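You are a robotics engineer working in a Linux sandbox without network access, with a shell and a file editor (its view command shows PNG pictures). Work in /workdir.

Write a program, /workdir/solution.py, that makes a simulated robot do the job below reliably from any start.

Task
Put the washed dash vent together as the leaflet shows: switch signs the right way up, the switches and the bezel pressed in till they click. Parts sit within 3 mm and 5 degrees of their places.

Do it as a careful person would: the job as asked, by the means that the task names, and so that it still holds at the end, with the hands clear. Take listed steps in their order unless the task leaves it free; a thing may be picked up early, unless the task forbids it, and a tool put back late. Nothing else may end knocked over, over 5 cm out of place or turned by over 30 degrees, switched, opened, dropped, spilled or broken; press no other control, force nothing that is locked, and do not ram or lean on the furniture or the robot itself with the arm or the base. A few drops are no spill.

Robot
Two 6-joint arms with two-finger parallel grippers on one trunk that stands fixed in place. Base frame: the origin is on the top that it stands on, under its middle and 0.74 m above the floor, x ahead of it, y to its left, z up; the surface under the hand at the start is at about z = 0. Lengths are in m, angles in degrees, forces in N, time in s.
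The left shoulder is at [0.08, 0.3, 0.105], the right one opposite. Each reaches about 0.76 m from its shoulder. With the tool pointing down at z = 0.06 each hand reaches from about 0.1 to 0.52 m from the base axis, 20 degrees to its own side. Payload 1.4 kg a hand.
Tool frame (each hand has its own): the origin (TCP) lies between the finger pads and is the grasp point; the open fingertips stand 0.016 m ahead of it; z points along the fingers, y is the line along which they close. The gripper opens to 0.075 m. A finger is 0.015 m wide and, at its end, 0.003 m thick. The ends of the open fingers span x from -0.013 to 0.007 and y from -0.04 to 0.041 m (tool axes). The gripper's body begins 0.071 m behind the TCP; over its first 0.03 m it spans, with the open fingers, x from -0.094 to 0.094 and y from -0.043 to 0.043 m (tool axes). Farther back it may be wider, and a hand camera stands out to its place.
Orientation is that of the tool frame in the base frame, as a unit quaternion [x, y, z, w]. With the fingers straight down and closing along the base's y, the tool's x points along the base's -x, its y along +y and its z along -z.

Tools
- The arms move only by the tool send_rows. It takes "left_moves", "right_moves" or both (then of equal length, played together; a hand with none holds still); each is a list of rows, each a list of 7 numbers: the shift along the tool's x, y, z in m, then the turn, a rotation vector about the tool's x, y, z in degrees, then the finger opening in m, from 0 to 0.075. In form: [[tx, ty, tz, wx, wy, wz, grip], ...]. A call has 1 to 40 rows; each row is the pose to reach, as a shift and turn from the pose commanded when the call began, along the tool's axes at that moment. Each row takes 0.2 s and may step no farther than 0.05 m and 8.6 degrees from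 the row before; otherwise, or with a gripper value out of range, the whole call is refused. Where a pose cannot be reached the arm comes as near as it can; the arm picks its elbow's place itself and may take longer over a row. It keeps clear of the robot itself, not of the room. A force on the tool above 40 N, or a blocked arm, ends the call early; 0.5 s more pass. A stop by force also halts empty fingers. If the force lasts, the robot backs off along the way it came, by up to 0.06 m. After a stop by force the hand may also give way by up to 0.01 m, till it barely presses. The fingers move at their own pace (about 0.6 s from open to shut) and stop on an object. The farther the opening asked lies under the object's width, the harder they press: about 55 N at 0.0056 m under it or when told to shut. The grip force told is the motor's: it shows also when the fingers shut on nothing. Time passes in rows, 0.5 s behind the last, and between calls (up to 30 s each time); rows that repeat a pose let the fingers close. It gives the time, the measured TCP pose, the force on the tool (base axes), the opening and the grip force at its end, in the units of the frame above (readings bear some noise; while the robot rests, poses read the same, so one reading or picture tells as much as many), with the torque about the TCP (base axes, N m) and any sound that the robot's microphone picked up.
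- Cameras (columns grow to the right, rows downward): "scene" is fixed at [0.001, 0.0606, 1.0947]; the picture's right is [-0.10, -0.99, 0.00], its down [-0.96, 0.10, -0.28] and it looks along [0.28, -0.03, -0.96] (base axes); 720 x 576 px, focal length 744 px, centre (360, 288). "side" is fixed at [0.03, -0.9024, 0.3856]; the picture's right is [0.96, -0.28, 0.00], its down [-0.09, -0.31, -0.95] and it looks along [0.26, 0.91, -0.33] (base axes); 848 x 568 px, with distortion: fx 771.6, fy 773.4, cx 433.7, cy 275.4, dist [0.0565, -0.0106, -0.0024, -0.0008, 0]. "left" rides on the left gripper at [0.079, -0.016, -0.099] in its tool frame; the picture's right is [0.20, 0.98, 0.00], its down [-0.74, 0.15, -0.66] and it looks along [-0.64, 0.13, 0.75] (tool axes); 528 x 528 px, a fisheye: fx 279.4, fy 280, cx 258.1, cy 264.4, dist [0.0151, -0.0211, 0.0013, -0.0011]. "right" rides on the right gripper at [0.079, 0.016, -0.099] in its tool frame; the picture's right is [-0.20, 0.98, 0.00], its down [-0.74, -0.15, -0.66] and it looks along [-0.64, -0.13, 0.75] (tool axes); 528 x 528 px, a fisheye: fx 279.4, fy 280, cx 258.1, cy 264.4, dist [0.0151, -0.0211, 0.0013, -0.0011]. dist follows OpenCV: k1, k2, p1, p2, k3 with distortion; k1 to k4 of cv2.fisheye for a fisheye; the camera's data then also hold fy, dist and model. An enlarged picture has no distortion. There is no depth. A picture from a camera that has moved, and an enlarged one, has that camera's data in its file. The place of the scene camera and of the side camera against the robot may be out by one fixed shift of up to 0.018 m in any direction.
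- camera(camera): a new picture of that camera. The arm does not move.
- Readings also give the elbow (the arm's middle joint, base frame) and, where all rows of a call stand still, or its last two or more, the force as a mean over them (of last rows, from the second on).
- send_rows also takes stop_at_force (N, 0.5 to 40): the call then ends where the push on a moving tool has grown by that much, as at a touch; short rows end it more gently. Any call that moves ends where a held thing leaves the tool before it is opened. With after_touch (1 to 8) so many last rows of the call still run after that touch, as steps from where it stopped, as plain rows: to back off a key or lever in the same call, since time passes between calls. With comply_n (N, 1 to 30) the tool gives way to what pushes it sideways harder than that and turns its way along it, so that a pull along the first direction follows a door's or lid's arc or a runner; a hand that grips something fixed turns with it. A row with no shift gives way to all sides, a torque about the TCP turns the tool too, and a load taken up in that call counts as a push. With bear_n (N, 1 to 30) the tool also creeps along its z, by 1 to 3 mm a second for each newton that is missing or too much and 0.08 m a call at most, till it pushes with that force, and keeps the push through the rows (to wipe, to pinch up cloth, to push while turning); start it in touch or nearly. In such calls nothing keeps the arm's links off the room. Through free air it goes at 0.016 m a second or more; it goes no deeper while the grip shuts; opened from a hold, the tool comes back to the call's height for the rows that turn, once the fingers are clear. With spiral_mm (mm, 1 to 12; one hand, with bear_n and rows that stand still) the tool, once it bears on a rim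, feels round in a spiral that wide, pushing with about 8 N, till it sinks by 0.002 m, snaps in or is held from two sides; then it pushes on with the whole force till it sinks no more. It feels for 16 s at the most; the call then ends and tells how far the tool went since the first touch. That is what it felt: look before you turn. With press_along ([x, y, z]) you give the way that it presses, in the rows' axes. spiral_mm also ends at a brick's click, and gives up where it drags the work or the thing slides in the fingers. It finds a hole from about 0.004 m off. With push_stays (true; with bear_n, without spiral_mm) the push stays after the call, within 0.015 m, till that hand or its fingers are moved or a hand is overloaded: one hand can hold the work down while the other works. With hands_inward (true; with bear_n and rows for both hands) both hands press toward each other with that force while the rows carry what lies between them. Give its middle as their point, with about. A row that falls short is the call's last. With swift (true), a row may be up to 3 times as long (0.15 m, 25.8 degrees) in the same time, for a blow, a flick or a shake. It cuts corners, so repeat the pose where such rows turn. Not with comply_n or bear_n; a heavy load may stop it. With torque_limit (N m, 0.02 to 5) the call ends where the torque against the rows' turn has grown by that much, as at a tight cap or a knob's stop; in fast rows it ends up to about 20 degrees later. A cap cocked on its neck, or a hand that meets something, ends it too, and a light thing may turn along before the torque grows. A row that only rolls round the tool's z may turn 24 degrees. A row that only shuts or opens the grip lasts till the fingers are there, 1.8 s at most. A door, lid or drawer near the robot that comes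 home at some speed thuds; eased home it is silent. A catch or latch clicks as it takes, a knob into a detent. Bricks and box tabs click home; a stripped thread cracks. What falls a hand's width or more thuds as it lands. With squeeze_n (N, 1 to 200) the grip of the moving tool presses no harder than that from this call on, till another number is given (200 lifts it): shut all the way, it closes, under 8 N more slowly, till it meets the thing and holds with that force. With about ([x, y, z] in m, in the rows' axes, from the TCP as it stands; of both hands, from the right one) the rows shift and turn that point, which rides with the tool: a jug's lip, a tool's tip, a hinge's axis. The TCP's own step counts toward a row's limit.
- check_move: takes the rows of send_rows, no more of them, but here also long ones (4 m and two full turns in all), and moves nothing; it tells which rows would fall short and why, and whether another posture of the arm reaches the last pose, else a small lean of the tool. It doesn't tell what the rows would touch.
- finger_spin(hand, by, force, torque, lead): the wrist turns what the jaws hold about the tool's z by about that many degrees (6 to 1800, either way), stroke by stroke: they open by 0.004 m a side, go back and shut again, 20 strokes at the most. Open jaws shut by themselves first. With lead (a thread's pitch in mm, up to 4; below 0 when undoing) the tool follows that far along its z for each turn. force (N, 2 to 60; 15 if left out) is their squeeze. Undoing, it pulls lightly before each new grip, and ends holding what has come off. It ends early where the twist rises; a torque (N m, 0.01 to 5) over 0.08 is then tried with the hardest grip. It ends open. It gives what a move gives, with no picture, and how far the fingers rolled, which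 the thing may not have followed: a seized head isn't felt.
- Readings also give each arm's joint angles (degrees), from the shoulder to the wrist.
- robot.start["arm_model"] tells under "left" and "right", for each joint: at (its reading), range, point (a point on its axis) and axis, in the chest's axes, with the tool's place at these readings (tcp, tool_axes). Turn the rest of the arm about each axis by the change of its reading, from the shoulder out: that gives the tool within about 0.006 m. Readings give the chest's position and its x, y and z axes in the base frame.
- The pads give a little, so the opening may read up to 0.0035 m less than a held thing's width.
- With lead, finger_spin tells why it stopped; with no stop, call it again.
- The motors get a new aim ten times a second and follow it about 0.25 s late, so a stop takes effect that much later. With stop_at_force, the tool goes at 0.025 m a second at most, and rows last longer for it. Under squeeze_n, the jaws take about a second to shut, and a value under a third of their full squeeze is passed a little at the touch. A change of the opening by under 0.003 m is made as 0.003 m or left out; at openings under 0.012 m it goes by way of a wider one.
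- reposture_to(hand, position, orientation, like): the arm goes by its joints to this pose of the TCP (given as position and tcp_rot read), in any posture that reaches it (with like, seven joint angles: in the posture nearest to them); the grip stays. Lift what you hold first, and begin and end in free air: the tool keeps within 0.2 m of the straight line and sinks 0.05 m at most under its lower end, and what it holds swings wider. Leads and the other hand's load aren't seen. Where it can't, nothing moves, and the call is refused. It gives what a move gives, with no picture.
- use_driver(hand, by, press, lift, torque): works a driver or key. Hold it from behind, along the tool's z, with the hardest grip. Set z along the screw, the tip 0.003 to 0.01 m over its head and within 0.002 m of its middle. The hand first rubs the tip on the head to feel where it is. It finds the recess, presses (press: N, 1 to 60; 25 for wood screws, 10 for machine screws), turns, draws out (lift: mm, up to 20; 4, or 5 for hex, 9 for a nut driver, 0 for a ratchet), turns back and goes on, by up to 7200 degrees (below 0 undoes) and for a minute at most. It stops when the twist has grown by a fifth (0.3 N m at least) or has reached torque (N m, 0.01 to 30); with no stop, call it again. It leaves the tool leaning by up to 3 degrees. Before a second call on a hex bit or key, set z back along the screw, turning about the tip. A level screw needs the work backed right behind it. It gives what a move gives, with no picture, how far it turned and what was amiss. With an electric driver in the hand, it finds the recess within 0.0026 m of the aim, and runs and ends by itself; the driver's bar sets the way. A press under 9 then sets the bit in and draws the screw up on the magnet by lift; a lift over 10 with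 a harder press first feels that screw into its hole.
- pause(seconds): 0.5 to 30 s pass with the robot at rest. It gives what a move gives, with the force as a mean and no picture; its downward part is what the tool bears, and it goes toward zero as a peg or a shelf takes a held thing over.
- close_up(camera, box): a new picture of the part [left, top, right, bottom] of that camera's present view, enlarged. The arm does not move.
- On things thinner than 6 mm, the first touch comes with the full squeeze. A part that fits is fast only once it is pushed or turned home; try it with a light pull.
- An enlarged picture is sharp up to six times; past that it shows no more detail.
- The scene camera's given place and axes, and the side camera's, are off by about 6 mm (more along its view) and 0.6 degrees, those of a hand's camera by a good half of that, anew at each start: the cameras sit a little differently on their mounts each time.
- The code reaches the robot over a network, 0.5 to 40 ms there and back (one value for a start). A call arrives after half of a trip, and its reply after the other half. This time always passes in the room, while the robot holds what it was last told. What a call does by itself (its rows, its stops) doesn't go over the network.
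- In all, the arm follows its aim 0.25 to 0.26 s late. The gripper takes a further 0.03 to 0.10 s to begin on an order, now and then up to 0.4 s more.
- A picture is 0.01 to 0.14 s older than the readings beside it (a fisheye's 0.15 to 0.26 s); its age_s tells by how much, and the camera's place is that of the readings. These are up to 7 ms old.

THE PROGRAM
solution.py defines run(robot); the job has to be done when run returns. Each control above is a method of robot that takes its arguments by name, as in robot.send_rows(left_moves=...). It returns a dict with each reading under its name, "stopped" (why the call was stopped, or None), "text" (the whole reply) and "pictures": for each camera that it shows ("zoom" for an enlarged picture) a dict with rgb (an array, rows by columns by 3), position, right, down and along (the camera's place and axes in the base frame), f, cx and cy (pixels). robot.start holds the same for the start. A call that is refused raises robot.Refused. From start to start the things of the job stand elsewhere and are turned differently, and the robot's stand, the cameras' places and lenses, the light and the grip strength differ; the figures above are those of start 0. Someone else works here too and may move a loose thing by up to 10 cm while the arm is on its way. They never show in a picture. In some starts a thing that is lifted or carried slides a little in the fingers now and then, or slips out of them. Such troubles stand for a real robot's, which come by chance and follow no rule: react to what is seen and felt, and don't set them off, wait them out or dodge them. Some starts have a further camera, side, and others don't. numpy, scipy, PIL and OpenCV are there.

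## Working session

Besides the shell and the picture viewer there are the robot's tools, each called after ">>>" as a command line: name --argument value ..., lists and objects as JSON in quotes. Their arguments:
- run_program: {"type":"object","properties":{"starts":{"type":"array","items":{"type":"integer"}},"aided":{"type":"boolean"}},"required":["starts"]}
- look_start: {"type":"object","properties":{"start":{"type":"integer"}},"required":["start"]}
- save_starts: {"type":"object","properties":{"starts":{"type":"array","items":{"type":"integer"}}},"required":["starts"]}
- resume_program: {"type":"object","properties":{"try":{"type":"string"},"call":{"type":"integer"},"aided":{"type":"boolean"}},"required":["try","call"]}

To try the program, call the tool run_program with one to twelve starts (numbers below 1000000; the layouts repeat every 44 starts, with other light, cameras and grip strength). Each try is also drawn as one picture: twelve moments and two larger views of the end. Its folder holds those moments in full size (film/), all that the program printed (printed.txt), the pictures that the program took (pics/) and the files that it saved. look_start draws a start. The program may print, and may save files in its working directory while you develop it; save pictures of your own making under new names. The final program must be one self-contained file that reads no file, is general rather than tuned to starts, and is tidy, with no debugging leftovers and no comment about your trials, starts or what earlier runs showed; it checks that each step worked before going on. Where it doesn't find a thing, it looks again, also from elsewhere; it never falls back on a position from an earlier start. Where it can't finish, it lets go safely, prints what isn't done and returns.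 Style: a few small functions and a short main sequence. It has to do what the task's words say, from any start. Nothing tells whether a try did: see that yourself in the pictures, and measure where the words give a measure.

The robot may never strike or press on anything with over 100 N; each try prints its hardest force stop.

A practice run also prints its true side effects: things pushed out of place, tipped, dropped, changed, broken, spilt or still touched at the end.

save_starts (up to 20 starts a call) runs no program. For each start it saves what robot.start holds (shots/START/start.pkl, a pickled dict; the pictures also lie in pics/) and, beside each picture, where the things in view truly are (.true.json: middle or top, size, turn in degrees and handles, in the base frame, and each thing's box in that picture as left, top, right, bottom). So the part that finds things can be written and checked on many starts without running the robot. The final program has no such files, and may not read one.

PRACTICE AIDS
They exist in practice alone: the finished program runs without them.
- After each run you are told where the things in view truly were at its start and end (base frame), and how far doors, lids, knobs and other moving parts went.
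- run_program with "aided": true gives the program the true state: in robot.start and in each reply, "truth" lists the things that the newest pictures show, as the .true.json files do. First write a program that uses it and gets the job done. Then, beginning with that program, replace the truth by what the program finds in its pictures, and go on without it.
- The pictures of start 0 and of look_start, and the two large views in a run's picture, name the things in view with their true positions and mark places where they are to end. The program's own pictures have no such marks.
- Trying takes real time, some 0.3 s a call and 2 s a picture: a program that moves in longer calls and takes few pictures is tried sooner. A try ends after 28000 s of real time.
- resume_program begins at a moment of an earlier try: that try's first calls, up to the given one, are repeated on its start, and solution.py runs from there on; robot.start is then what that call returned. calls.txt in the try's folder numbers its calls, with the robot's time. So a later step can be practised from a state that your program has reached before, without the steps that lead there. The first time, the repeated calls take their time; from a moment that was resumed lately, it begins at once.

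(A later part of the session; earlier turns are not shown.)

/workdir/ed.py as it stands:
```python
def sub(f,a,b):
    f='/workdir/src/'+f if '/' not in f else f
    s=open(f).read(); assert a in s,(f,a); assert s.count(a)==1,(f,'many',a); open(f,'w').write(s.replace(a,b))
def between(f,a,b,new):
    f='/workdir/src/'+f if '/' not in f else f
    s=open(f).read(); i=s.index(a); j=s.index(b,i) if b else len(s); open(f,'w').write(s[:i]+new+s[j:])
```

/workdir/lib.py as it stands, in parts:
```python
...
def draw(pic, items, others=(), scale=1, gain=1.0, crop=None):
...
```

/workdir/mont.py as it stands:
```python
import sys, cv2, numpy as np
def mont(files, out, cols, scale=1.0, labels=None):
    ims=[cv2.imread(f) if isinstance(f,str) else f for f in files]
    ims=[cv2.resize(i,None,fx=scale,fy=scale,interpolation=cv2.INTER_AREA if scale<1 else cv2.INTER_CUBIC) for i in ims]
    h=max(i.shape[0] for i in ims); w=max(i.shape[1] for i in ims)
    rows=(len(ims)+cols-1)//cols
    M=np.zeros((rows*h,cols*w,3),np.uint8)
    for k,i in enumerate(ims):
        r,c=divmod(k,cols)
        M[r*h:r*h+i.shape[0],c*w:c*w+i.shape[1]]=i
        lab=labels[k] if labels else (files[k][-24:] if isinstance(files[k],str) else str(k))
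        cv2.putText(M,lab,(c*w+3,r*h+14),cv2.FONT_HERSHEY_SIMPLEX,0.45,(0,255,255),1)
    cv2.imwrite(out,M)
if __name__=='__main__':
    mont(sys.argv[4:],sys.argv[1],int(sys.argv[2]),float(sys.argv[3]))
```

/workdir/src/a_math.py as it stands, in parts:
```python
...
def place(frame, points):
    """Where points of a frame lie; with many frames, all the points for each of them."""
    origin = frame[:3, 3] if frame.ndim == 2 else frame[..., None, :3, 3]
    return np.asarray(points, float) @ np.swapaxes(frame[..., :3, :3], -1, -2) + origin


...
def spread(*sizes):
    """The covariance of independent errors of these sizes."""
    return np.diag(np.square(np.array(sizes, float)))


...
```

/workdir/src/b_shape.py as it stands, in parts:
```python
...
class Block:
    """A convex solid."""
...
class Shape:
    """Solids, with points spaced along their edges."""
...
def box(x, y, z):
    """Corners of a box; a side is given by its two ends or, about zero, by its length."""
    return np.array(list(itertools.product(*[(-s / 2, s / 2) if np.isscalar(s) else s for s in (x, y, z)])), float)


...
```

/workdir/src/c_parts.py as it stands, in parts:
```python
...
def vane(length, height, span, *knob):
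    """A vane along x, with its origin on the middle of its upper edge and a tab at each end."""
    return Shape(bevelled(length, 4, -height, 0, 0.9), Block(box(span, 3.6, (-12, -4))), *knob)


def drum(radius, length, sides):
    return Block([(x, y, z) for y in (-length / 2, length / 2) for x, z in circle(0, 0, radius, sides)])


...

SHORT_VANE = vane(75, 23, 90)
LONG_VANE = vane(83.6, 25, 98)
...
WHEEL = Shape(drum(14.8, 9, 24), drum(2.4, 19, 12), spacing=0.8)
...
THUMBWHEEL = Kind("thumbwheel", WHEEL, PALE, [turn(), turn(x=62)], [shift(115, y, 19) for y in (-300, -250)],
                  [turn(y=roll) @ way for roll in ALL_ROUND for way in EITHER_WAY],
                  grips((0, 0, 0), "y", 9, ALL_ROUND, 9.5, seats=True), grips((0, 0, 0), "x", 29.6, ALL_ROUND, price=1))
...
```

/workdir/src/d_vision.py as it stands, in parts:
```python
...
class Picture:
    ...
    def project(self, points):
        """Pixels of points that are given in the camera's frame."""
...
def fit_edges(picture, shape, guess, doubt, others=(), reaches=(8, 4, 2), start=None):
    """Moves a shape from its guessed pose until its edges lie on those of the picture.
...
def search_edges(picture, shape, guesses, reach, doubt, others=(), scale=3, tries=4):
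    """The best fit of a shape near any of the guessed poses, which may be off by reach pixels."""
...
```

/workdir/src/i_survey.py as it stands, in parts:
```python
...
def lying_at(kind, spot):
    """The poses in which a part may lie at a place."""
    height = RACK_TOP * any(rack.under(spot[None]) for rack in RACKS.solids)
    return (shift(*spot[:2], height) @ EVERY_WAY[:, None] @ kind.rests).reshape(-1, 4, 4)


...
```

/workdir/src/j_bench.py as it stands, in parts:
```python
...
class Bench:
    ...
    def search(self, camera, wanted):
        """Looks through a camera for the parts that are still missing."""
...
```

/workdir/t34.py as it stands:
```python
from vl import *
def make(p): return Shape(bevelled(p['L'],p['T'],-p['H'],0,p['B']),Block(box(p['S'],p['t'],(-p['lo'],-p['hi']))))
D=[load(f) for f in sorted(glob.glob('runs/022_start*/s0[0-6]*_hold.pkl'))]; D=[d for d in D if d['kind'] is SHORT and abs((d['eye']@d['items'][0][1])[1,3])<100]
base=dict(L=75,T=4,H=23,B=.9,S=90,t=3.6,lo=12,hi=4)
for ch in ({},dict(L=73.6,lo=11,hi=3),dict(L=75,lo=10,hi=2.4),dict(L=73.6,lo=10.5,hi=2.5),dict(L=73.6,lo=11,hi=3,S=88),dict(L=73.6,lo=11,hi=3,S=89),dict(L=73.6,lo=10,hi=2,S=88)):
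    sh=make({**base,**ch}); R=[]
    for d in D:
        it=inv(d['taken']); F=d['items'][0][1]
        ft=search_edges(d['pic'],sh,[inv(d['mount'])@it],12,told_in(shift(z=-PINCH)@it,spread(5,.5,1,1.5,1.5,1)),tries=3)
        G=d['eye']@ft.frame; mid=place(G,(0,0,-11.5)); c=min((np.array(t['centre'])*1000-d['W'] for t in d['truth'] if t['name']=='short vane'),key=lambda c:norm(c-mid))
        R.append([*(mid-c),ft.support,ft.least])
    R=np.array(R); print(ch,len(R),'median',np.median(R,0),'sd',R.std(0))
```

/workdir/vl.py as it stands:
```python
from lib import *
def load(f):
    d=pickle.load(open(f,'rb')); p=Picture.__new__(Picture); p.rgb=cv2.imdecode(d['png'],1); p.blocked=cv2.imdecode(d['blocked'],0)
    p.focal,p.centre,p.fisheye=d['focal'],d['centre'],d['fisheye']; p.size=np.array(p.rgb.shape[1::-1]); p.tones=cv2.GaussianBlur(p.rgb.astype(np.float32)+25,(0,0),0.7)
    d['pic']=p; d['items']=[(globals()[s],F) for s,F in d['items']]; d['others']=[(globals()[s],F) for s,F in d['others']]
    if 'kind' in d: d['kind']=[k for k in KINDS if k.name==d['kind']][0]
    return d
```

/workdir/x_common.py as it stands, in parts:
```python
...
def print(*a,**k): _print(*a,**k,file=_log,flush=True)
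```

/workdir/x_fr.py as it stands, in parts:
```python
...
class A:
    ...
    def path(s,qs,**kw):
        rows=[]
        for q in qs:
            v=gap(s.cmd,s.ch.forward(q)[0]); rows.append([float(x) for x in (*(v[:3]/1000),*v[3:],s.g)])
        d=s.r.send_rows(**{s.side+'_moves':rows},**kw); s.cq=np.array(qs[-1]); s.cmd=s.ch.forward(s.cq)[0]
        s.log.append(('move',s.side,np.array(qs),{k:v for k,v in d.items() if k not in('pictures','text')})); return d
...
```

View /workdir/v/a.png

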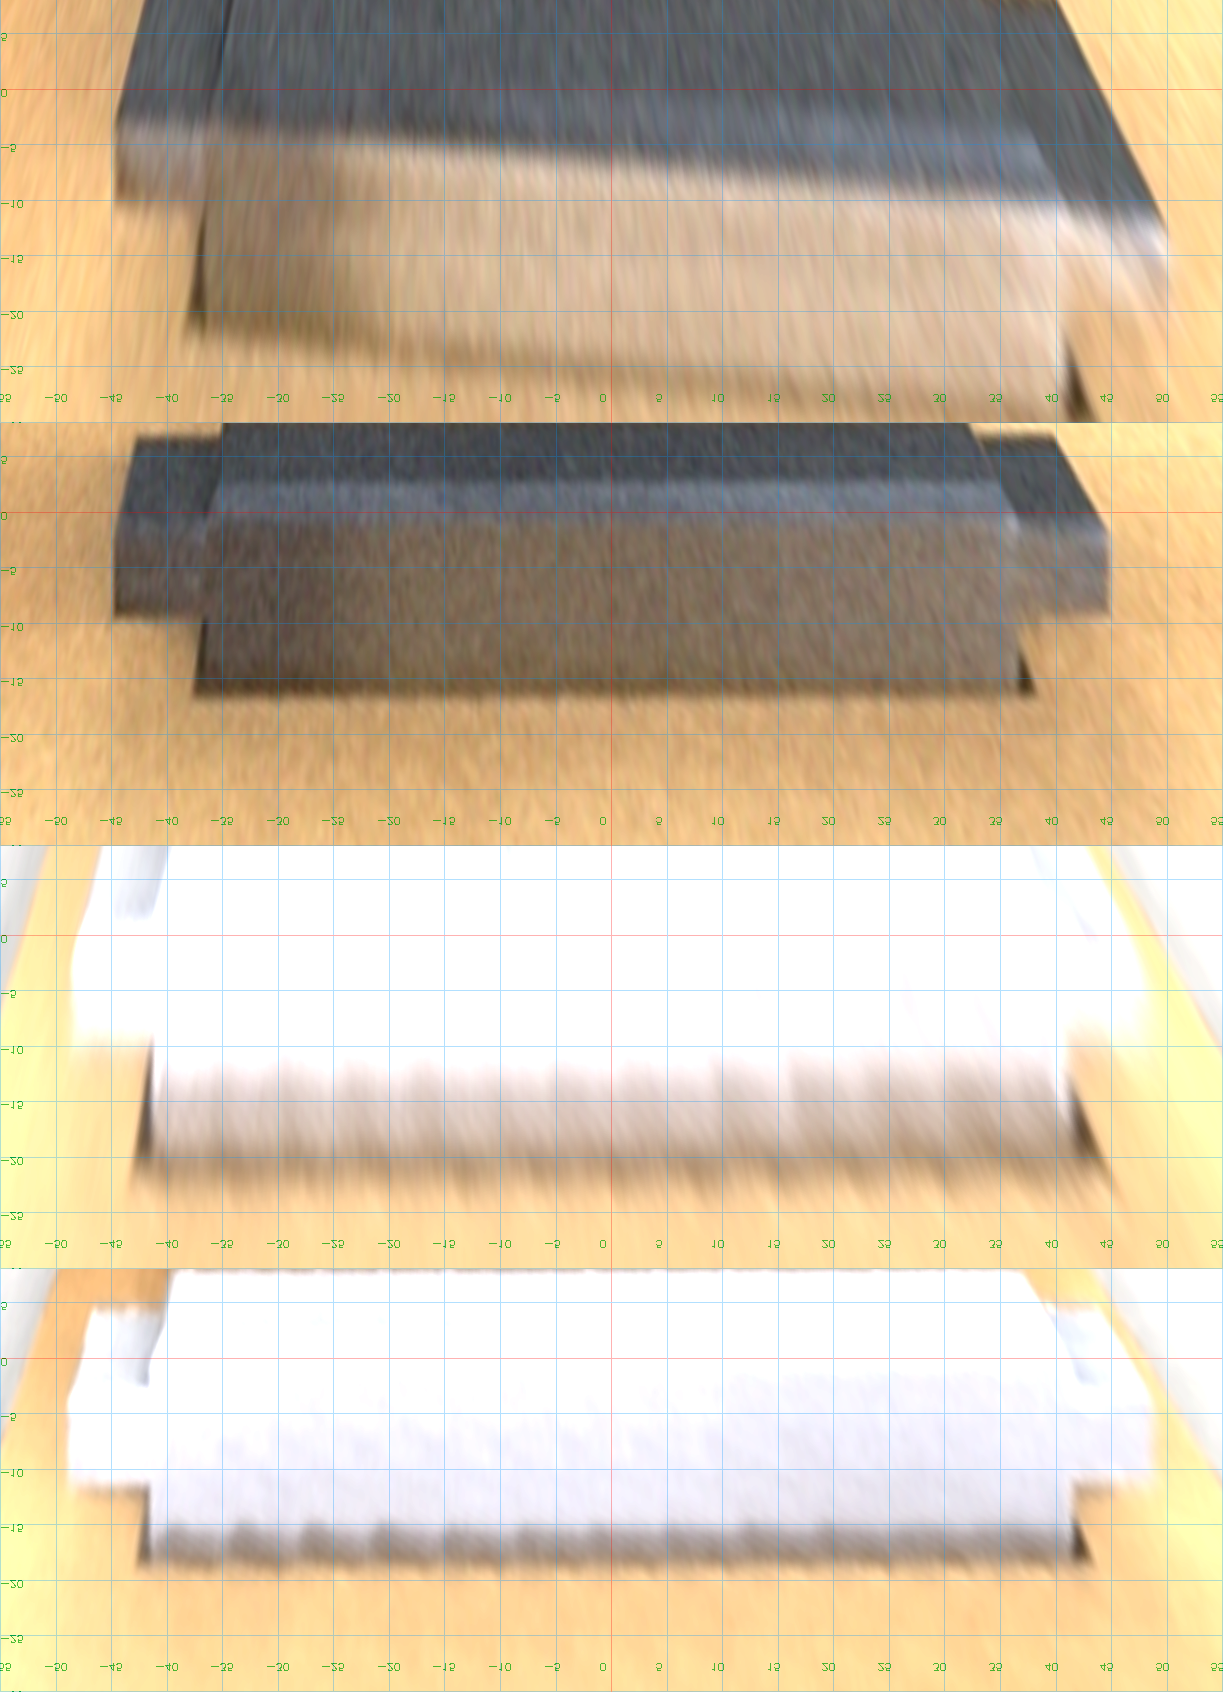

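```bash
cd /workdir && cp -r src src_old3 && python3 - <<'EOF'
from ed import *
sub('c_parts.py','Block(box(span, 3.6, (-12, -4)))','Block(box(span, 3.6, (13 - height, 21 - height)))')
sub('c_parts.py','vane(75, 23, 90)','vane(73.6, 23, 90)')
EOF
sed -i "s/^for ch in (.*/for ch in (dict(L=73.6,lo=10,hi=2),):/" t34.py; python3 t34.py; grep -h survey runs/022_start*/log.txt | cut -c1-600; ls runs/024_start6/pics; python3 -c "
from mont import mont
import glob
fs=sorted(glob.glob('runs/024_start6/pics/*.png')); print(fs); mont([f for f in fs if 'scene' in f][-1:]+[f for f in fs if 'zoom' in f][-2:],'v/a.png',3,0.8,['a','b','c'])"
```

```text
{'L': 73.6, 'lo': 10, 'hi': 2} 48 median [ 0.29 -0.16  0.02  0.79  0.6 ] sd [0.67 0.46 0.51 0.04 0.07]
  36.9 survey [('beze', 176, 25, 17, 0.88), ('slid', 230, 263, 5, 0.63), ('slid', 213, 333, 5, 0.53), ('haza', 261, -277, 28, 0.87), ('demi', 152, -375, 28, 0.81), ('shor', 2, -275, 27, 1.65), ('shor', 34, -275, 27, 1.6), ('shor', 66, -275, 27, 1.56), ('shor', -30, -275, 27, 1.4), ('lock', 251, -168, 28, 0.78), ('long', 140, 275, 29, 1.64), ('long', -20, 275, 29, 1.49), ('long', 76, 275, 29, 1.45), ('long', 12, 275, 29, 1.38), ('thum', 283, -363, 15, 0.58), ('thum', 155, -447, 15, 0.57)]
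 581.1 survey [('beze', 176, 25, 17, 0.88), ('haza', 261, -277, 28, 0.87), ('demi', 152, -375, 28, 0.82), ('lock', 251, -168, 28, 0.78), ('thum', 154, -447, 15, 0.58), ('thum', 287, 58, 15, 0.44)]
 650.0 survey [('beze', 176, 25, 17, 0.83), ('haza', 261, -277, 28, 0.87), ('demi', 152, -375, 28, 0.81), ('lock', 251, -168, 28, 0.78), ('thum', 94, 38, 11, 0.75)]
  36.2 survey [('beze', 155, 18, 17, 0.79), ('slid', -131, 208, 5, 0.72), ('slid', 211, 290, 5, 0.62), ('haza', 165, -275, 30, 1.7), ('demi', 278, -332, 28, 0.78), ('shor', -30, -275, 27, 1.55), ('shor', 66, -275, 27, 1.31), ('shor', 34, -275, 27, 1.28), ('shor', 2, -275, 27, 1.21), ('lock', 232, -228, 15, 0.68), ('long', 140, 275, 29, 1.74), ('long', -20, 275, 29, 1.53), ('long', 76, 275, 29, 1.51), ('long', 12, 275, 29, 1.28), ('thum', 50, -393, 15, 0.64), ('thum', -74, -86, 15, 0.64)]
 559.4 survey [('beze', 155, 18, 17, 0.77), ('haza', 165, -275, 30, 1.71), ('demi', 278, -332, 28, 0.78), ('lock', 232, -228, 15, 0.7), ('thum', -74, -86, 15, 0.64)]
 570.5 survey [('beze', 155, 18, 17, 0.77), ('haza', 165, -275, 30, 1.71), ('demi', 278, -332, 28, 0.8), ('lock', 232, -228, 15, 0.68), ('thum', -74, -86, 15, 0.64)]
 582.3 survey [('beze', 155, 18, 17, 0.77), ('haza', 165, -275, 30, 1.7), ('demi', 278, -332, 28, 0.79), ('lock', 232, -228, 15, 0.69), ('thum', -74, -86, 15, 0.62)]
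 594.6 survey [('beze', 155, 18, 17, 0.78), ('haza', 165, -275, 30, 1.7), ('demi', 278, -332, 28, 0.78), ('lock', 232, -228, 15, 0.7), ('thum', -74, -86, 15, 0.63)]
 607.6 survey [('beze', 155, 18, 17, 0.78), ('haza', 165, -275, 30, 1.71), ('demi', 278, -332, 28, 0.8), ('lock', 232, -228, 15, 0.68), ('thum', -74, -86, 15, 0.63)]
  35.3 survey [('beze', 150, 0, 17, 0.94), ('slid', 224, 323, 5, 0.7), ('slid', 202, 216, 5, 0.63), ('haza', 165, -275, 30, 1.72), ('demi', 330, -328, 28, 0.86), ('shor', -30, -275, 27, 1.57), ('shor', 2, -275, 27, 1.54), ('shor', 66, -275, 27, 1.52), ('shor', 34, -275, 27, 1.46), ('lock', 327, -239, 28, 0.81), ('long', 140, 275, 29, 1.65), ('long', -20, 275, 29, 1.63), ('long', 76, 275, 29, 1.57), ('long', 12, 275, 29, 1.44), ('thum', 221, -188, 15, 0.75), ('thum', 264, -72, 11, 0.49)]
 216.8 survey [('beze', 150, 0, 17, 0.93), ('slid', 224, 323, 5, 0.67), ('slid', 202, 216, 5, 0.63), ('haza', 165, -275, 30, 1.73), ('demi', 330, -328, 28, 0.87), ('lock', 327, -239, 28, 0.86), ('long', 140, 275, 29, 1.64), ('long', -20, 275, 29, 1.64), ('long', 76, 275, 29, 1.6), ('long', 12, 275, 29, 1.46), ('thum', 221, -188, 15, 0.75), ('thum', 263, -72, 11, 0.46)]
 240.2 survey [('beze', 150, 0, 17, 0.94), ('slid', 224, 323, 5, 0.68), ('slid', 202, 216, 5, 0.64), ('haza', 165, -275, 30, 1.79), ('demi', 330, -328, 28, 0.86), ('lock', 327, -239, 28, 0.87), ('long', 140, 275, 29, 1.67), ('long', -20, 275, 29, 1.64), ('long', 76, 275, 29, 1.6), ('long', 12, 275, 29, 1.44), ('thum', 221, -188, 15, 0.75), ('thum', 263, -72, 11, 0.48)]
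 346.0 survey [('beze', 150, 0, 17, 0.94), ('slid', 298, 256, 5, 0.75), ('haza', 165, -275, 30, 1.72), ('demi', 330, -328, 28, 0.85), ('lock', 327, -239, 28, 0.87), ('long', 140, 275, 29, 1.66), ('long', -20, 275, 29, 1.64), ('long', 76, 275, 29, 1.6), ('long', 12, 275, 29, 1.48), ('thum', 221, -188, 15, 0.76), ('thum', 263, -72, 11, 0.48)]
 678.4 survey [('beze', 150, 0, 17, 0.94), ('haza', 165, -275, 30, 1.74), ('demi', 330, -328, 28, 0.86), ('lock', 327, -239, 28, 0.87), ('thum', 297, -44, 15, 0.47)]
 688.1 survey [('beze', 150, 0, 17, 0.94), ('haza', 165, -275, 30, 1.75), ('demi', 330, -328, 28, 0.87), ('lock', 327, -239, 28, 0.86), ('thum', 264, -72, 11, 0.48)]
 712.1 survey [('beze', 150, 0, 17, 0.94), ('haza', 165, -275, 30, 1.72), ('demi', 330, -328, 28, 0.86), ('lock', 327, -239, 28, 0.81), ('thum', 263, -72, 11, 0.46)]
 735.7 survey [('beze', 150, 0, 17, 0.93), ('haza', 165, -275, 30, 1.71), ('demi', 330, -328, 28, 0.87), ('lock', 327, -239, 28, 0.86), ('thum', 263, -72, 11, 0.44)]
 760.8 survey [('beze', 150, 0, 17, 0.94), ('haza', 165, -275, 30, 1.73), ('demi', 330, -328, 28, 0.86), ('lock', 327, -239, 28, 0.87), ('thum', 263, -72, 11, 0.48)]
  35.5 survey [('slid', 44, 275, 29, 1.19), ('slid', -115, 198, 5, 0.54), ('haza', 284, -230, 28, 0.82), ('demi', 247, -354, 28, 0.79), ('shor', 34, -275, 27, 1.69), ('shor', 66, -275, 27, 1.67), ('shor', 2, -275, 27, 1.67), ('shor', -30, -275, 27, 1.23), ('lock', 280, -170, 28, 0.76), ('long', 140, 275, 29, 1.63), ('long', -20, 275, 29, 1.14), ('thum', -59, -386, 15, 0.7), ('thum', -173, -291, 15, 0.67)]
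 247.8 survey [('slid', -179, 182, 5, 0.55), ('haza', 284, -230, 28, 0.82), ('demi', 247, -354, 28, 0.79), ('lock', 280, -169, 28, 0.76), ('long', 76, 275, 29, 1.62), ('long', -20, 275, 29, 1.26), ('long', 1, -190, 25, 0.3), ('thum', -59, -386, 15, 0.7), ('thum', -173, -291, 15, 0.62)]
 263.3 survey [('beze', 124, 69, 17, 0.32), ('slid', -179, 182, 5, 0.53), ('haza', 284, -230, 28, 0.82), ('demi', 247, -354, 28, 0.79), ('lock', 280, -169, 28, 0.76), ('long', 140, 275, 29, 1.62), ('long', 76, 275, 29, 1.61), ('long', -20, 275, 29, 1.26), ('thum', -59, -386, 15, 0.7), ('thum', -173, -291, 15, 0.65)]
 277.1 survey [('beze', 123, 59, 17, 0.31), ('slid', -179, 181, 5, 0.58), ('haza', 284, -230, 28, 0.82), ('demi', 247, -354, 28, 0.79), ('lock', 280, -169, 28, 0.76), ('long', 140, 275, 29, 1.73), ('long', 76, 275, 29, 1.58), ('long', -20, 275, 29, 1.24), ('long', -285, 515, 2, 0.3), ('thum', -59, -386, 15, 0.7), ('thum', -173, -291, 15, 0.65)]
 289.2 survey [('beze', 123, 59, 17, 0.3), ('slid', -179, 181, 5, 0.6), ('haza', 284, -230, 28, 0.82), ('demi', 247, -354, 28, 0.8), ('lock', 280, -169, 28, 0.76), ('long', 140, 275, 29, 1.75), ('long', 76, 275, 29, 1.58), ('long', -20, 275, 29, 1.23), ('long', 118, 43, 2, 0.55), ('thum', -59, -386, 15, 0.7), ('thum', -173, -291, 15, 0.65)]
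 300.8 survey [('slid', -179, 182, 5, 0.55), ('haza', 284, -230, 28, 0.82), ('demi', 247, -354, 28, 0.79), ('lock', 280, -169, 28, 0.75), ('long', 76, 275, 29, 1.51), ('thum', -59, -386, 15, 0.7), ('thum', -173, -291, 15, 0.65)]
000_left.json
000_left.png
000_right.json
000_right.png
000_scene.json
000_scene.png
000_side.json
000_side.png
004_zoom.json
004_zoom.png
005_left.json
005_left.png
008_left.json
008_left.png
014_zoom.json
014_zoom.png
015_right.json
015_right.png
017_right.json
017_right.png
020_scene.json
020_scene.png
021_zoom.json
021_zoom.png
024_left.json
024_left.png
025_left.json
025_left.png
026_zoom.json
026_zoom.png
['runs/024_start6/pics/000_left.png', 'runs/024_start6/pics/000_right.png', 'runs/024_start6/pics/000_scene.png', 'runs/024_start6/pics/000_side.png', 'runs/024_start6/pics/004_zoom.png', 'runs/024_start6/pics/005_left.png', 'runs/024_start6/pics/008_left.png', 'runs/024_start6/pics/014_zoom.png', 'runs/024_start6/pics/015_right.png', 'runs/024_start6/pics/017_right.png', 'runs/024_start6/pics/020_scene.png', 'runs/024_start6/pics/021_zoom.png', 'runs/024_start6/pics/024_left.png', 'runs/024_start6/pics/025_left.png', 'runs/024_start6/pics/026_zoom.png']
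```

View /workdir/v/a.png

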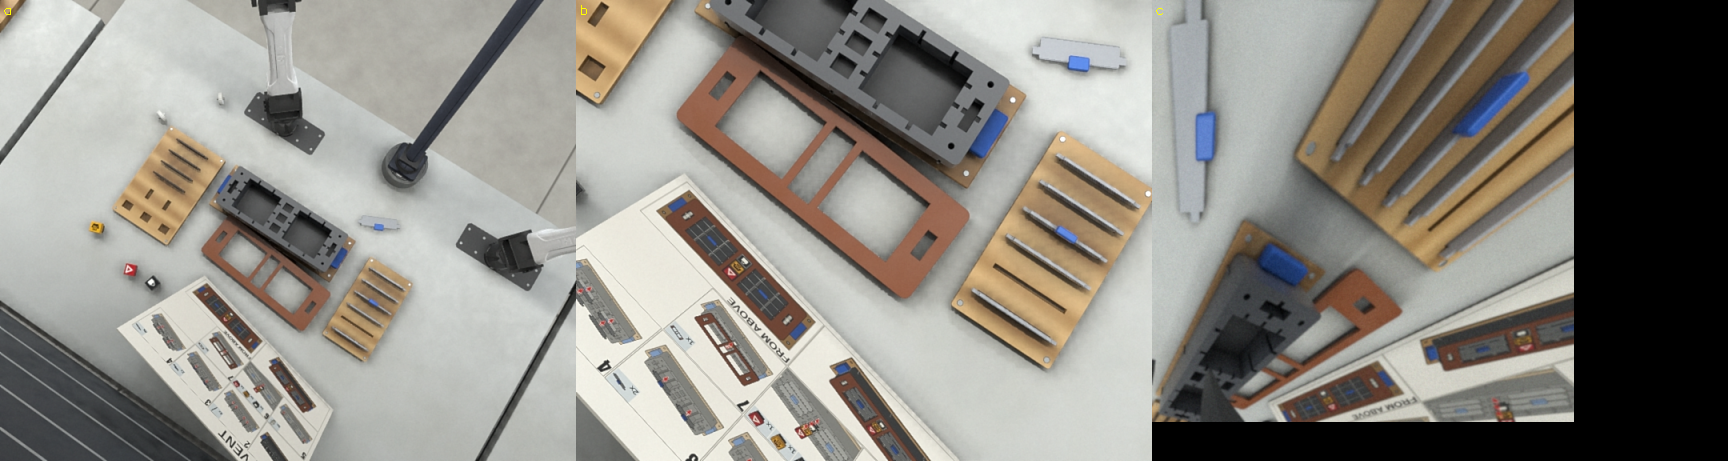

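```bash
cd /workdir && cat > st2.py <<'EOF'
import sys,re,collections,numpy as np
S=collections.defaultdict(list)
for d in sys.argv[1:]:
    kind=None
    for l in open(d+'/log.txt'):
        if m:=re.search(r' (pick|seat) (\w+)',l): kind=m[2]
        if m:=re.search(r' sight (\w+)[a-z ]* ([\d.]+) ([\d.]+) \d',l): S['sight '+m[1]].append((float(m[2])+float(m[3]))/2)
        if m:=re.search(r' hold ([\d.]+) ([\d.]+) ',l): S['hold '+kind].append((float(m[2])+float(m[1]))/2)
        if m:=re.search(r' aim ([\d.]+) ',l): S['aim '+kind].append(float(m[1]))
        if m:=re.search(r' locate (left|right) ([\d.]+) ([\d.]+)',l): S['locate'].append(float(m[2]))
for k in sorted(S): print('%-16s n=%3d'%(k,len(S[k])),np.sort(S[k])[:6].round(2),'q25 %.2f med %.2f'%tuple(np.percentile(S[k],[25,50])))
EOF
python3 st2.py runs/022_start*; grep -h -e SETBACK runs/022_start*/log.txt | cut -c1-170; grep "examine long" runs/022_start6/log.txt | head -5;  grep "examine thum" runs/022_start1/log.txt | head -22
```

```text
aim bezel        n=  5 [0.73 0.73 0.77 0.78 0.81] q25 0.73 med 0.77
aim demister     n=  5 [0.84 0.85 0.85 0.86 0.87] q25 0.85 med 0.85
aim hazard       n=  5 [0.88 0.88 0.9  0.91 0.92] q25 0.88 med 0.90
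aim lock         n=  6 [0.86 0.86 0.86 0.87 0.87 0.88] q25 0.86 med 0.86
aim long         n= 36 [0.87 0.89 0.9  0.92 0.93 0.93] q25 0.94 med 0.95
aim short        n= 48 [0.81 0.85 0.87 0.87 0.88 0.88] q25 0.90 med 0.91
aim slider       n= 21 [0.91 0.92 0.92 0.94 0.95 0.95] q25 0.95 med 0.96
aim thumbwheel   n= 22 [0.84 0.87 0.88 0.89 0.89 0.89] q25 0.89 med 0.93
hold bezel       n=  6 [0.67 0.76 0.79 0.81 0.82 0.82] q25 0.77 med 0.80
hold demister    n=  6 [0.78 0.79 0.83 0.84 0.84 0.85] q25 0.80 med 0.83
hold hazard      n=  8 [0.69 0.7  0.74 0.82 0.83 0.84] q25 0.73 med 0.82
hold lock        n=  7 [0.64 0.68 0.7  0.7  0.73 0.78] q25 0.69 med 0.71
hold long        n= 48 [0.58 0.64 0.64 0.64 0.64 0.68] q25 0.74 med 0.80
hold short       n= 64 [0.48 0.6  0.61 0.61 0.61 0.63] q25 0.71 med 0.76
hold slider      n= 41 [0.34 0.38 0.39 0.42 0.44 0.44] q25 0.49 med 0.74
hold thumbwheel  n= 29 [0.38 0.38 0.54 0.57 0.58 0.64] q25 0.65 med 0.71
locate           n=182 [0.   0.51 0.6  0.61 0.74 0.76] q25 0.87 med 0.90
sight bezel      n=  2 [0.86 0.87] q25 0.86 med 0.86
sight demister   n=  2 [0.78 0.86] q25 0.80 med 0.82
sight hazard     n=  4 [0.83 0.84 0.89 0.9 ] q25 0.84 med 0.86
sight lock       n=  2 [0.78 0.82] q25 0.80 med 0.80
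sight long       n= 24 [0.64 0.7  0.7  0.71 0.72 0.72] q25 0.72 med 0.75
sight short      n= 32 [0.56 0.64 0.64 0.66 0.67 0.7 ] q25 0.73 med 0.79
sight slider     n= 33 [0.03 0.09 0.45 0.51 0.55 0.56] q25 0.60 med 0.65
sight thumbwheel n= 17 [0.5  0.56 0.56 0.57 0.58 0.58] q25 0.58 med 0.60
 570.0 SETBACK the right arm fell short (None) go
 636.5 SETBACK no grip gets the thumbwheel to its place next_step
 548.3 SETBACK no grip gets the thumbwheel to its place next_step
 559.4 SETBACK no grip gets the thumbwheel to its place next_step
 570.5 SETBACK no grip gets the thumbwheel to its place next_step
 582.3 SETBACK no grip gets the thumbwheel to its place next_step
 594.6 SETBACK no grip gets the thumbwheel to its place next_step
 607.6 SETBACK no grip gets the thumbwheel to its place next_step
 208.2 SETBACK the left hand has no room at the slider vane pick
 231.6 SETBACK the left hand has no room at the slider vane pick
 336.3 SETBACK the slider vane is not where it was pick
 396.3 SETBACK the right hand missed the slider vane hand_over
 669.8 SETBACK the right hand has no room at the thumbwheel pick
 678.4 SETBACK no grip gets the thumbwheel to its place next_step
 703.6 SETBACK the right hand has no room at the thumbwheel pick
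 726.9 SETBACK the right hand has no room at the thumbwheel pick
 751.6 SETBACK the right hand has no room at the thumbwheel pick
 777.2 SETBACK the right hand has no room at the thumbwheel pick
 237.0 SETBACK the slider vane is not where it was pick
 247.8 SETBACK no grip gets the slider vane to its place next_step
 263.3 SETBACK no grip gets the slider vane to its place next_step
 277.1 SETBACK no grip gets the slider vane to its place next_step
 289.2 SETBACK no grip gets the slider vane to its place next_step
 300.8 SETBACK no grip gets the slider vane to its place next_step
  35.5    examine long vane [-19.8 275.3  29. ] support 0.81 0.56 tint 0.42 count 0.18
  35.5    examine long vane [ 15.4 275.3  28.9] support 0.81 0.68 tint 0.00 count 0.19
  35.5    examine long vane [ 79.6 276.3  28.9] support 0.79 0.51 tint 0.00 count 0.18
  35.5    examine long vane [140.2 275.2  28.9] support 0.92 0.71 tint 1.00 count 0.22
  35.5    examine long vane [ -46.1 -368.6   25. ] support 0.23 0.23 tint 0.50 count 0.24
  36.9    examine thumbwheel [ 115.2 -301.4   19.1] support 0.25 0.24 tint 0.00 count 0.31
  36.9    examine thumbwheel [ 110.5 -247.3   18.8] support 0.36 0.30 tint 0.00 count 0.27
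  36.9    examine thumbwheel [ 283.  -363.4   14.9] support 0.63 0.54 tint 1.00 count 0.34
  36.9    examine thumbwheel [ 154.5 -446.8   14.6] support 0.62 0.52 tint 1.00 count 0.34
  36.9    examine thumbwheel [288.1  18.5  14.9] support 0.41 0.32 tint 1.00 count 0.34
  36.9    examine thumbwheel [286.9  58.3  14.8] support 0.51 0.31 tint 0.94 count 0.34
  36.9    examine thumbwheel [292.8 110.6  10.9] support 0.38 0.21 tint 0.92 count 0.33
  36.9    examine thumbwheel [242.2 331.7  14.8] support 0.26 0.20 tint 0.90 count 0.34
  36.9    examine thumbwheel [283.2 184.   14.8] support 0.39 0.25 tint 1.00 count 0.34
  36.9    examine thumbwheel [ 254.  -166.9   10.7] support 0.63 0.53 tint 0.21 count 0.15
 581.1    examine thumbwheel [ 115.2 -301.4   19.1] support 0.26 0.26 tint 0.00 count 0.31
 581.1    examine thumbwheel [ 110.5 -247.2   18.7] support 0.36 0.30 tint 0.00 count 0.27
 581.1    examine thumbwheel [ 154.5 -446.8   14.6] support 0.63 0.53 tint 1.00 count 0.34
 581.1    examine thumbwheel [295.1  20.4  10.9] support 0.34 0.29 tint 1.00 count 0.33
 581.1    examine thumbwheel [287.   58.   14.8] support 0.53 0.34 tint 0.92 count 0.34
 581.1    examine thumbwheel [283.9 161.4  14.8] support 0.38 0.31 tint 1.00 count 0.35
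 581.1    examine thumbwheel [293.  109.7  10.9] support 0.37 0.20 tint 0.88 count 0.34
 581.1    examine thumbwheel [ 253.  -167.8   10.9] support 0.62 0.53 tint 0.17 count 0.08
 581.1    examine thumbwheel [295.8 -98.8  14.8] support 0.43 0.32 tint 0.71 count 0.33
 581.1    examine thumbwheel [288.4 -49.8  14.8] support 0.42 0.39 tint 0.94 count 0.34
 650.0    examine thumbwheel [ 115.2 -301.3   19.1] support 0.26 0.25 tint 0.00 count 0.31
 650.0    examine thumbwheel [ 110.5 -247.2   18.7] support 0.36 0.29 tint 0.00 count 0.27
```

```bash
cd /workdir && cat > t36.py <<'EOF'
from vl import *
import random
kind,typ,n=sys.argv[1],sys.argv[2],int(sys.argv[3]); ims=[]
fs=[f for r in sys.argv[4:] for f in sorted(glob.glob('runs/%s/s*_%s.pkl'%(r,typ)))]
D=[(f,d) for f in fs for d in [load(f)] if d['kind'].name.startswith(kind)]
D=[(fit_edges(d['pic'],d['items'][0][0],d['items'][0][1],spread(*[.05]*6),d['others'],(2,)).score,f,d) for f,d in D]; D.sort(key=lambda t:t[0])
for s,f,d in [D[int(i)] for i in np.linspace(0,len(D)*0.6,n)]:
    p=d['pic']; sh,F=d['items'][0]; u=p.project(place(F,sh.corners)); c=(u.max(0)+u.min(0))/2; r=np.ptp(u,axis=0).max()/2+12; c=np.clip(c,r,np.maximum(528-r,r))
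    crop=[max(int(v),0) for v in(c[0]-r,c[1]-r,c[0]+r,c[1]+r)]
    a,b=[cv2.resize(draw(p,it,d['others'],scale=2,gain=1.1,crop=crop),(300,300),interpolation=cv2.INTER_AREA) for it in([],d['items'])]
    cv2.putText(a,'%.2f %s'%(s,f[9:-9]),(3,14),0,.45,(0,0,255)); ims.append(np.vstack([a,b]))
cv2.imwrite(os.environ.get('O','v/a.png'),np.hstack(ims))
EOF
O=v/b.png python3 t36.py thumb sight 6 '022*'; O=v/c.png python3 t36.py slider hold 6 '022*'; python3 -c "
import cv2,numpy as np; cv2.imwrite('v/a.png',np.vstack([cv2.imread('v/b.png'),cv2.imread('v/c.png')]))"
```

```text
(no output)
```

View /workdir/v/a.png

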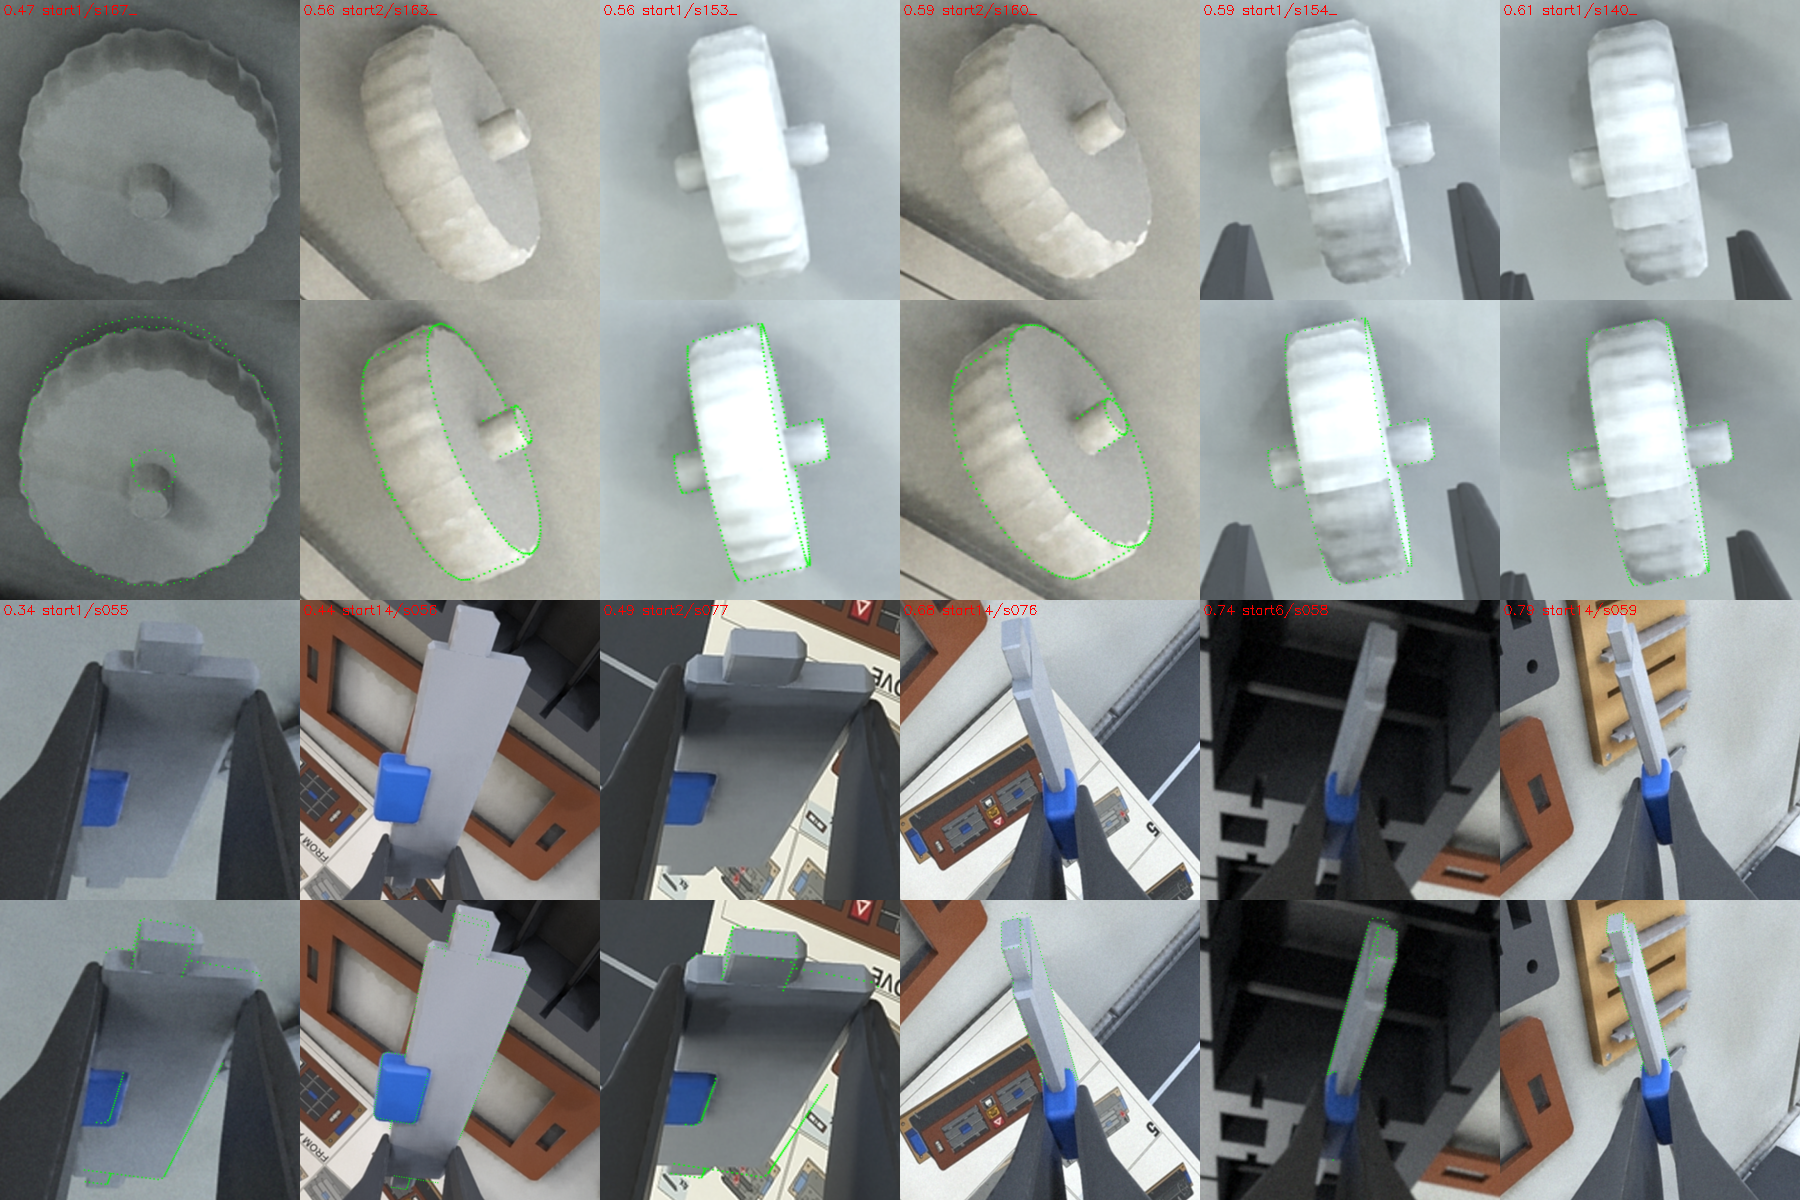

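```bash
cd /workdir && cat > t37.py <<'EOF'
from vl import *
import lib
D=[(f,d) for f in sorted(glob.glob('runs/022*/s*_[sdh]*.pkl')) if int(f.split('/')[-1][1:4])>130 for d in [load(f)] if d['kind'] is THUMBWHEEL]
def cham(r,r2,h,n=24): return Block(np.vstack([drum(r,2*h,n).corners,drum(r2,9,n).corners]))
def ax(r=2.4,l=19): return drum(r,l,12)
V={'old':WHEEL,'cham':Shape(cham(14.9,14.1,3.7),ax(),spacing=.8),'cone':Shape(cham(14.8,14.2,2.5),ax(),spacing=.8),'r14.6':Shape(drum(14.6,8.6,24),ax(),spacing=.8),
 'cone2':Shape(cham(14.8,14.2,3.3),ax(2.4,18.4),spacing=.8),'cone3':Shape(cham(15,14.4,3.3),ax(2.4,18.4),spacing=.8),'cham2':Shape(cham(14.9,14.1,3.7),ax(2.4,18.4),spacing=.8)}
for k,sh in V.items():
    R={}
    for f,d in D:
        F=d['items'][0][1]; ft=fit_edges(d['pic'],sh,F,spread(2,2,2,4,4,4),d['others'],(6,3,2)); R.setdefault(f.split('_')[-1],[]).append(ft.score)
    print(k,{a:np.percentile(b,[0,25,50]).round(2).tolist() for a,b in R.items()})
d=load('runs/022_start1/s167_sight.pkl') if os.path.exists('runs/022_start1/s167_sight.pkl') else None
for k,sh in V.items():
  for tries in (6,16):
    ft=search_edges(d['pic'],sh,d['back']@lying_at(THUMBWHEEL,d['guess'][:3,3]),60,spread(5,5,5,8,8,8),d['others'],tries=tries); print(k,tries,round(ft.score,2),(inv(d['back'])@ft.frame)[:3,1],end=' | ')
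EOF
python3 t37.py
```

```text
old {'sight.pkl': [0.52, 0.59, 0.6], 'hold.pkl': [0.39, 0.66, 0.72], 'depth.pkl': [0.39, 0.65, 0.72]}
cham {'sight.pkl': [0.45, 0.64, 0.68], 'hold.pkl': [0.38, 0.71, 0.8], 'depth.pkl': [0.68, 0.73, 0.8]}
cone {'sight.pkl': [0.45, 0.58, 0.64], 'hold.pkl': [0.38, 0.65, 0.73], 'depth.pkl': [0.67, 0.7, 0.77]}
r14.6 {'sight.pkl': [0.49, 0.57, 0.58], 'hold.pkl': [0.38, 0.63, 0.69], 'depth.pkl': [0.61, 0.65, 0.66]}
cone2 {'sight.pkl': [0.43, 0.6, 0.67], 'hold.pkl': [0.35, 0.65, 0.76], 'depth.pkl': [0.67, 0.73, 0.79]}
cone3 {'sight.pkl': [0.47, 0.62, 0.66], 'hold.pkl': [0.37, 0.66, 0.76], 'depth.pkl': [0.69, 0.72, 0.78]}
cham2 {'sight.pkl': [0.48, 0.65, 0.68], 'hold.pkl': [0.38, 0.69, 0.79], 'depth.pkl': [0.72, 0.73, 0.8]}
old 6 0.47 [-0.32 -0.23  0.92] | old 16 0.47 [-0.32 -0.23  0.92] | cham 6 0.51 [-0.46  0.11  0.88] | cham 16 0.53 [-0.47  0.03  0.88] | cone 6 0.51 [-0.34 -0.2   0.92] | cone 16 0.51 [-0.34 -0.2   0.92] | r14.6 6 0.49 [-0.32 -0.2   0.93] | r14.6 16 0.51 [-0.33 -0.3   0.89] | cone2 6 0.5 [-0.39 -0.19  0.9 ] | cone2 16 0.5 [-0.39 -0.19  0.9 ] | cone3 6 0.5 [-0.47 -0.19  0.86] | cone3 16 0.5 [-0.47 -0.19  0.86] | cham2 6 0.51 [-0.47  0.12  0.88] | cham2 16 0.52 [-0.48  0.03  0.88] | 
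```

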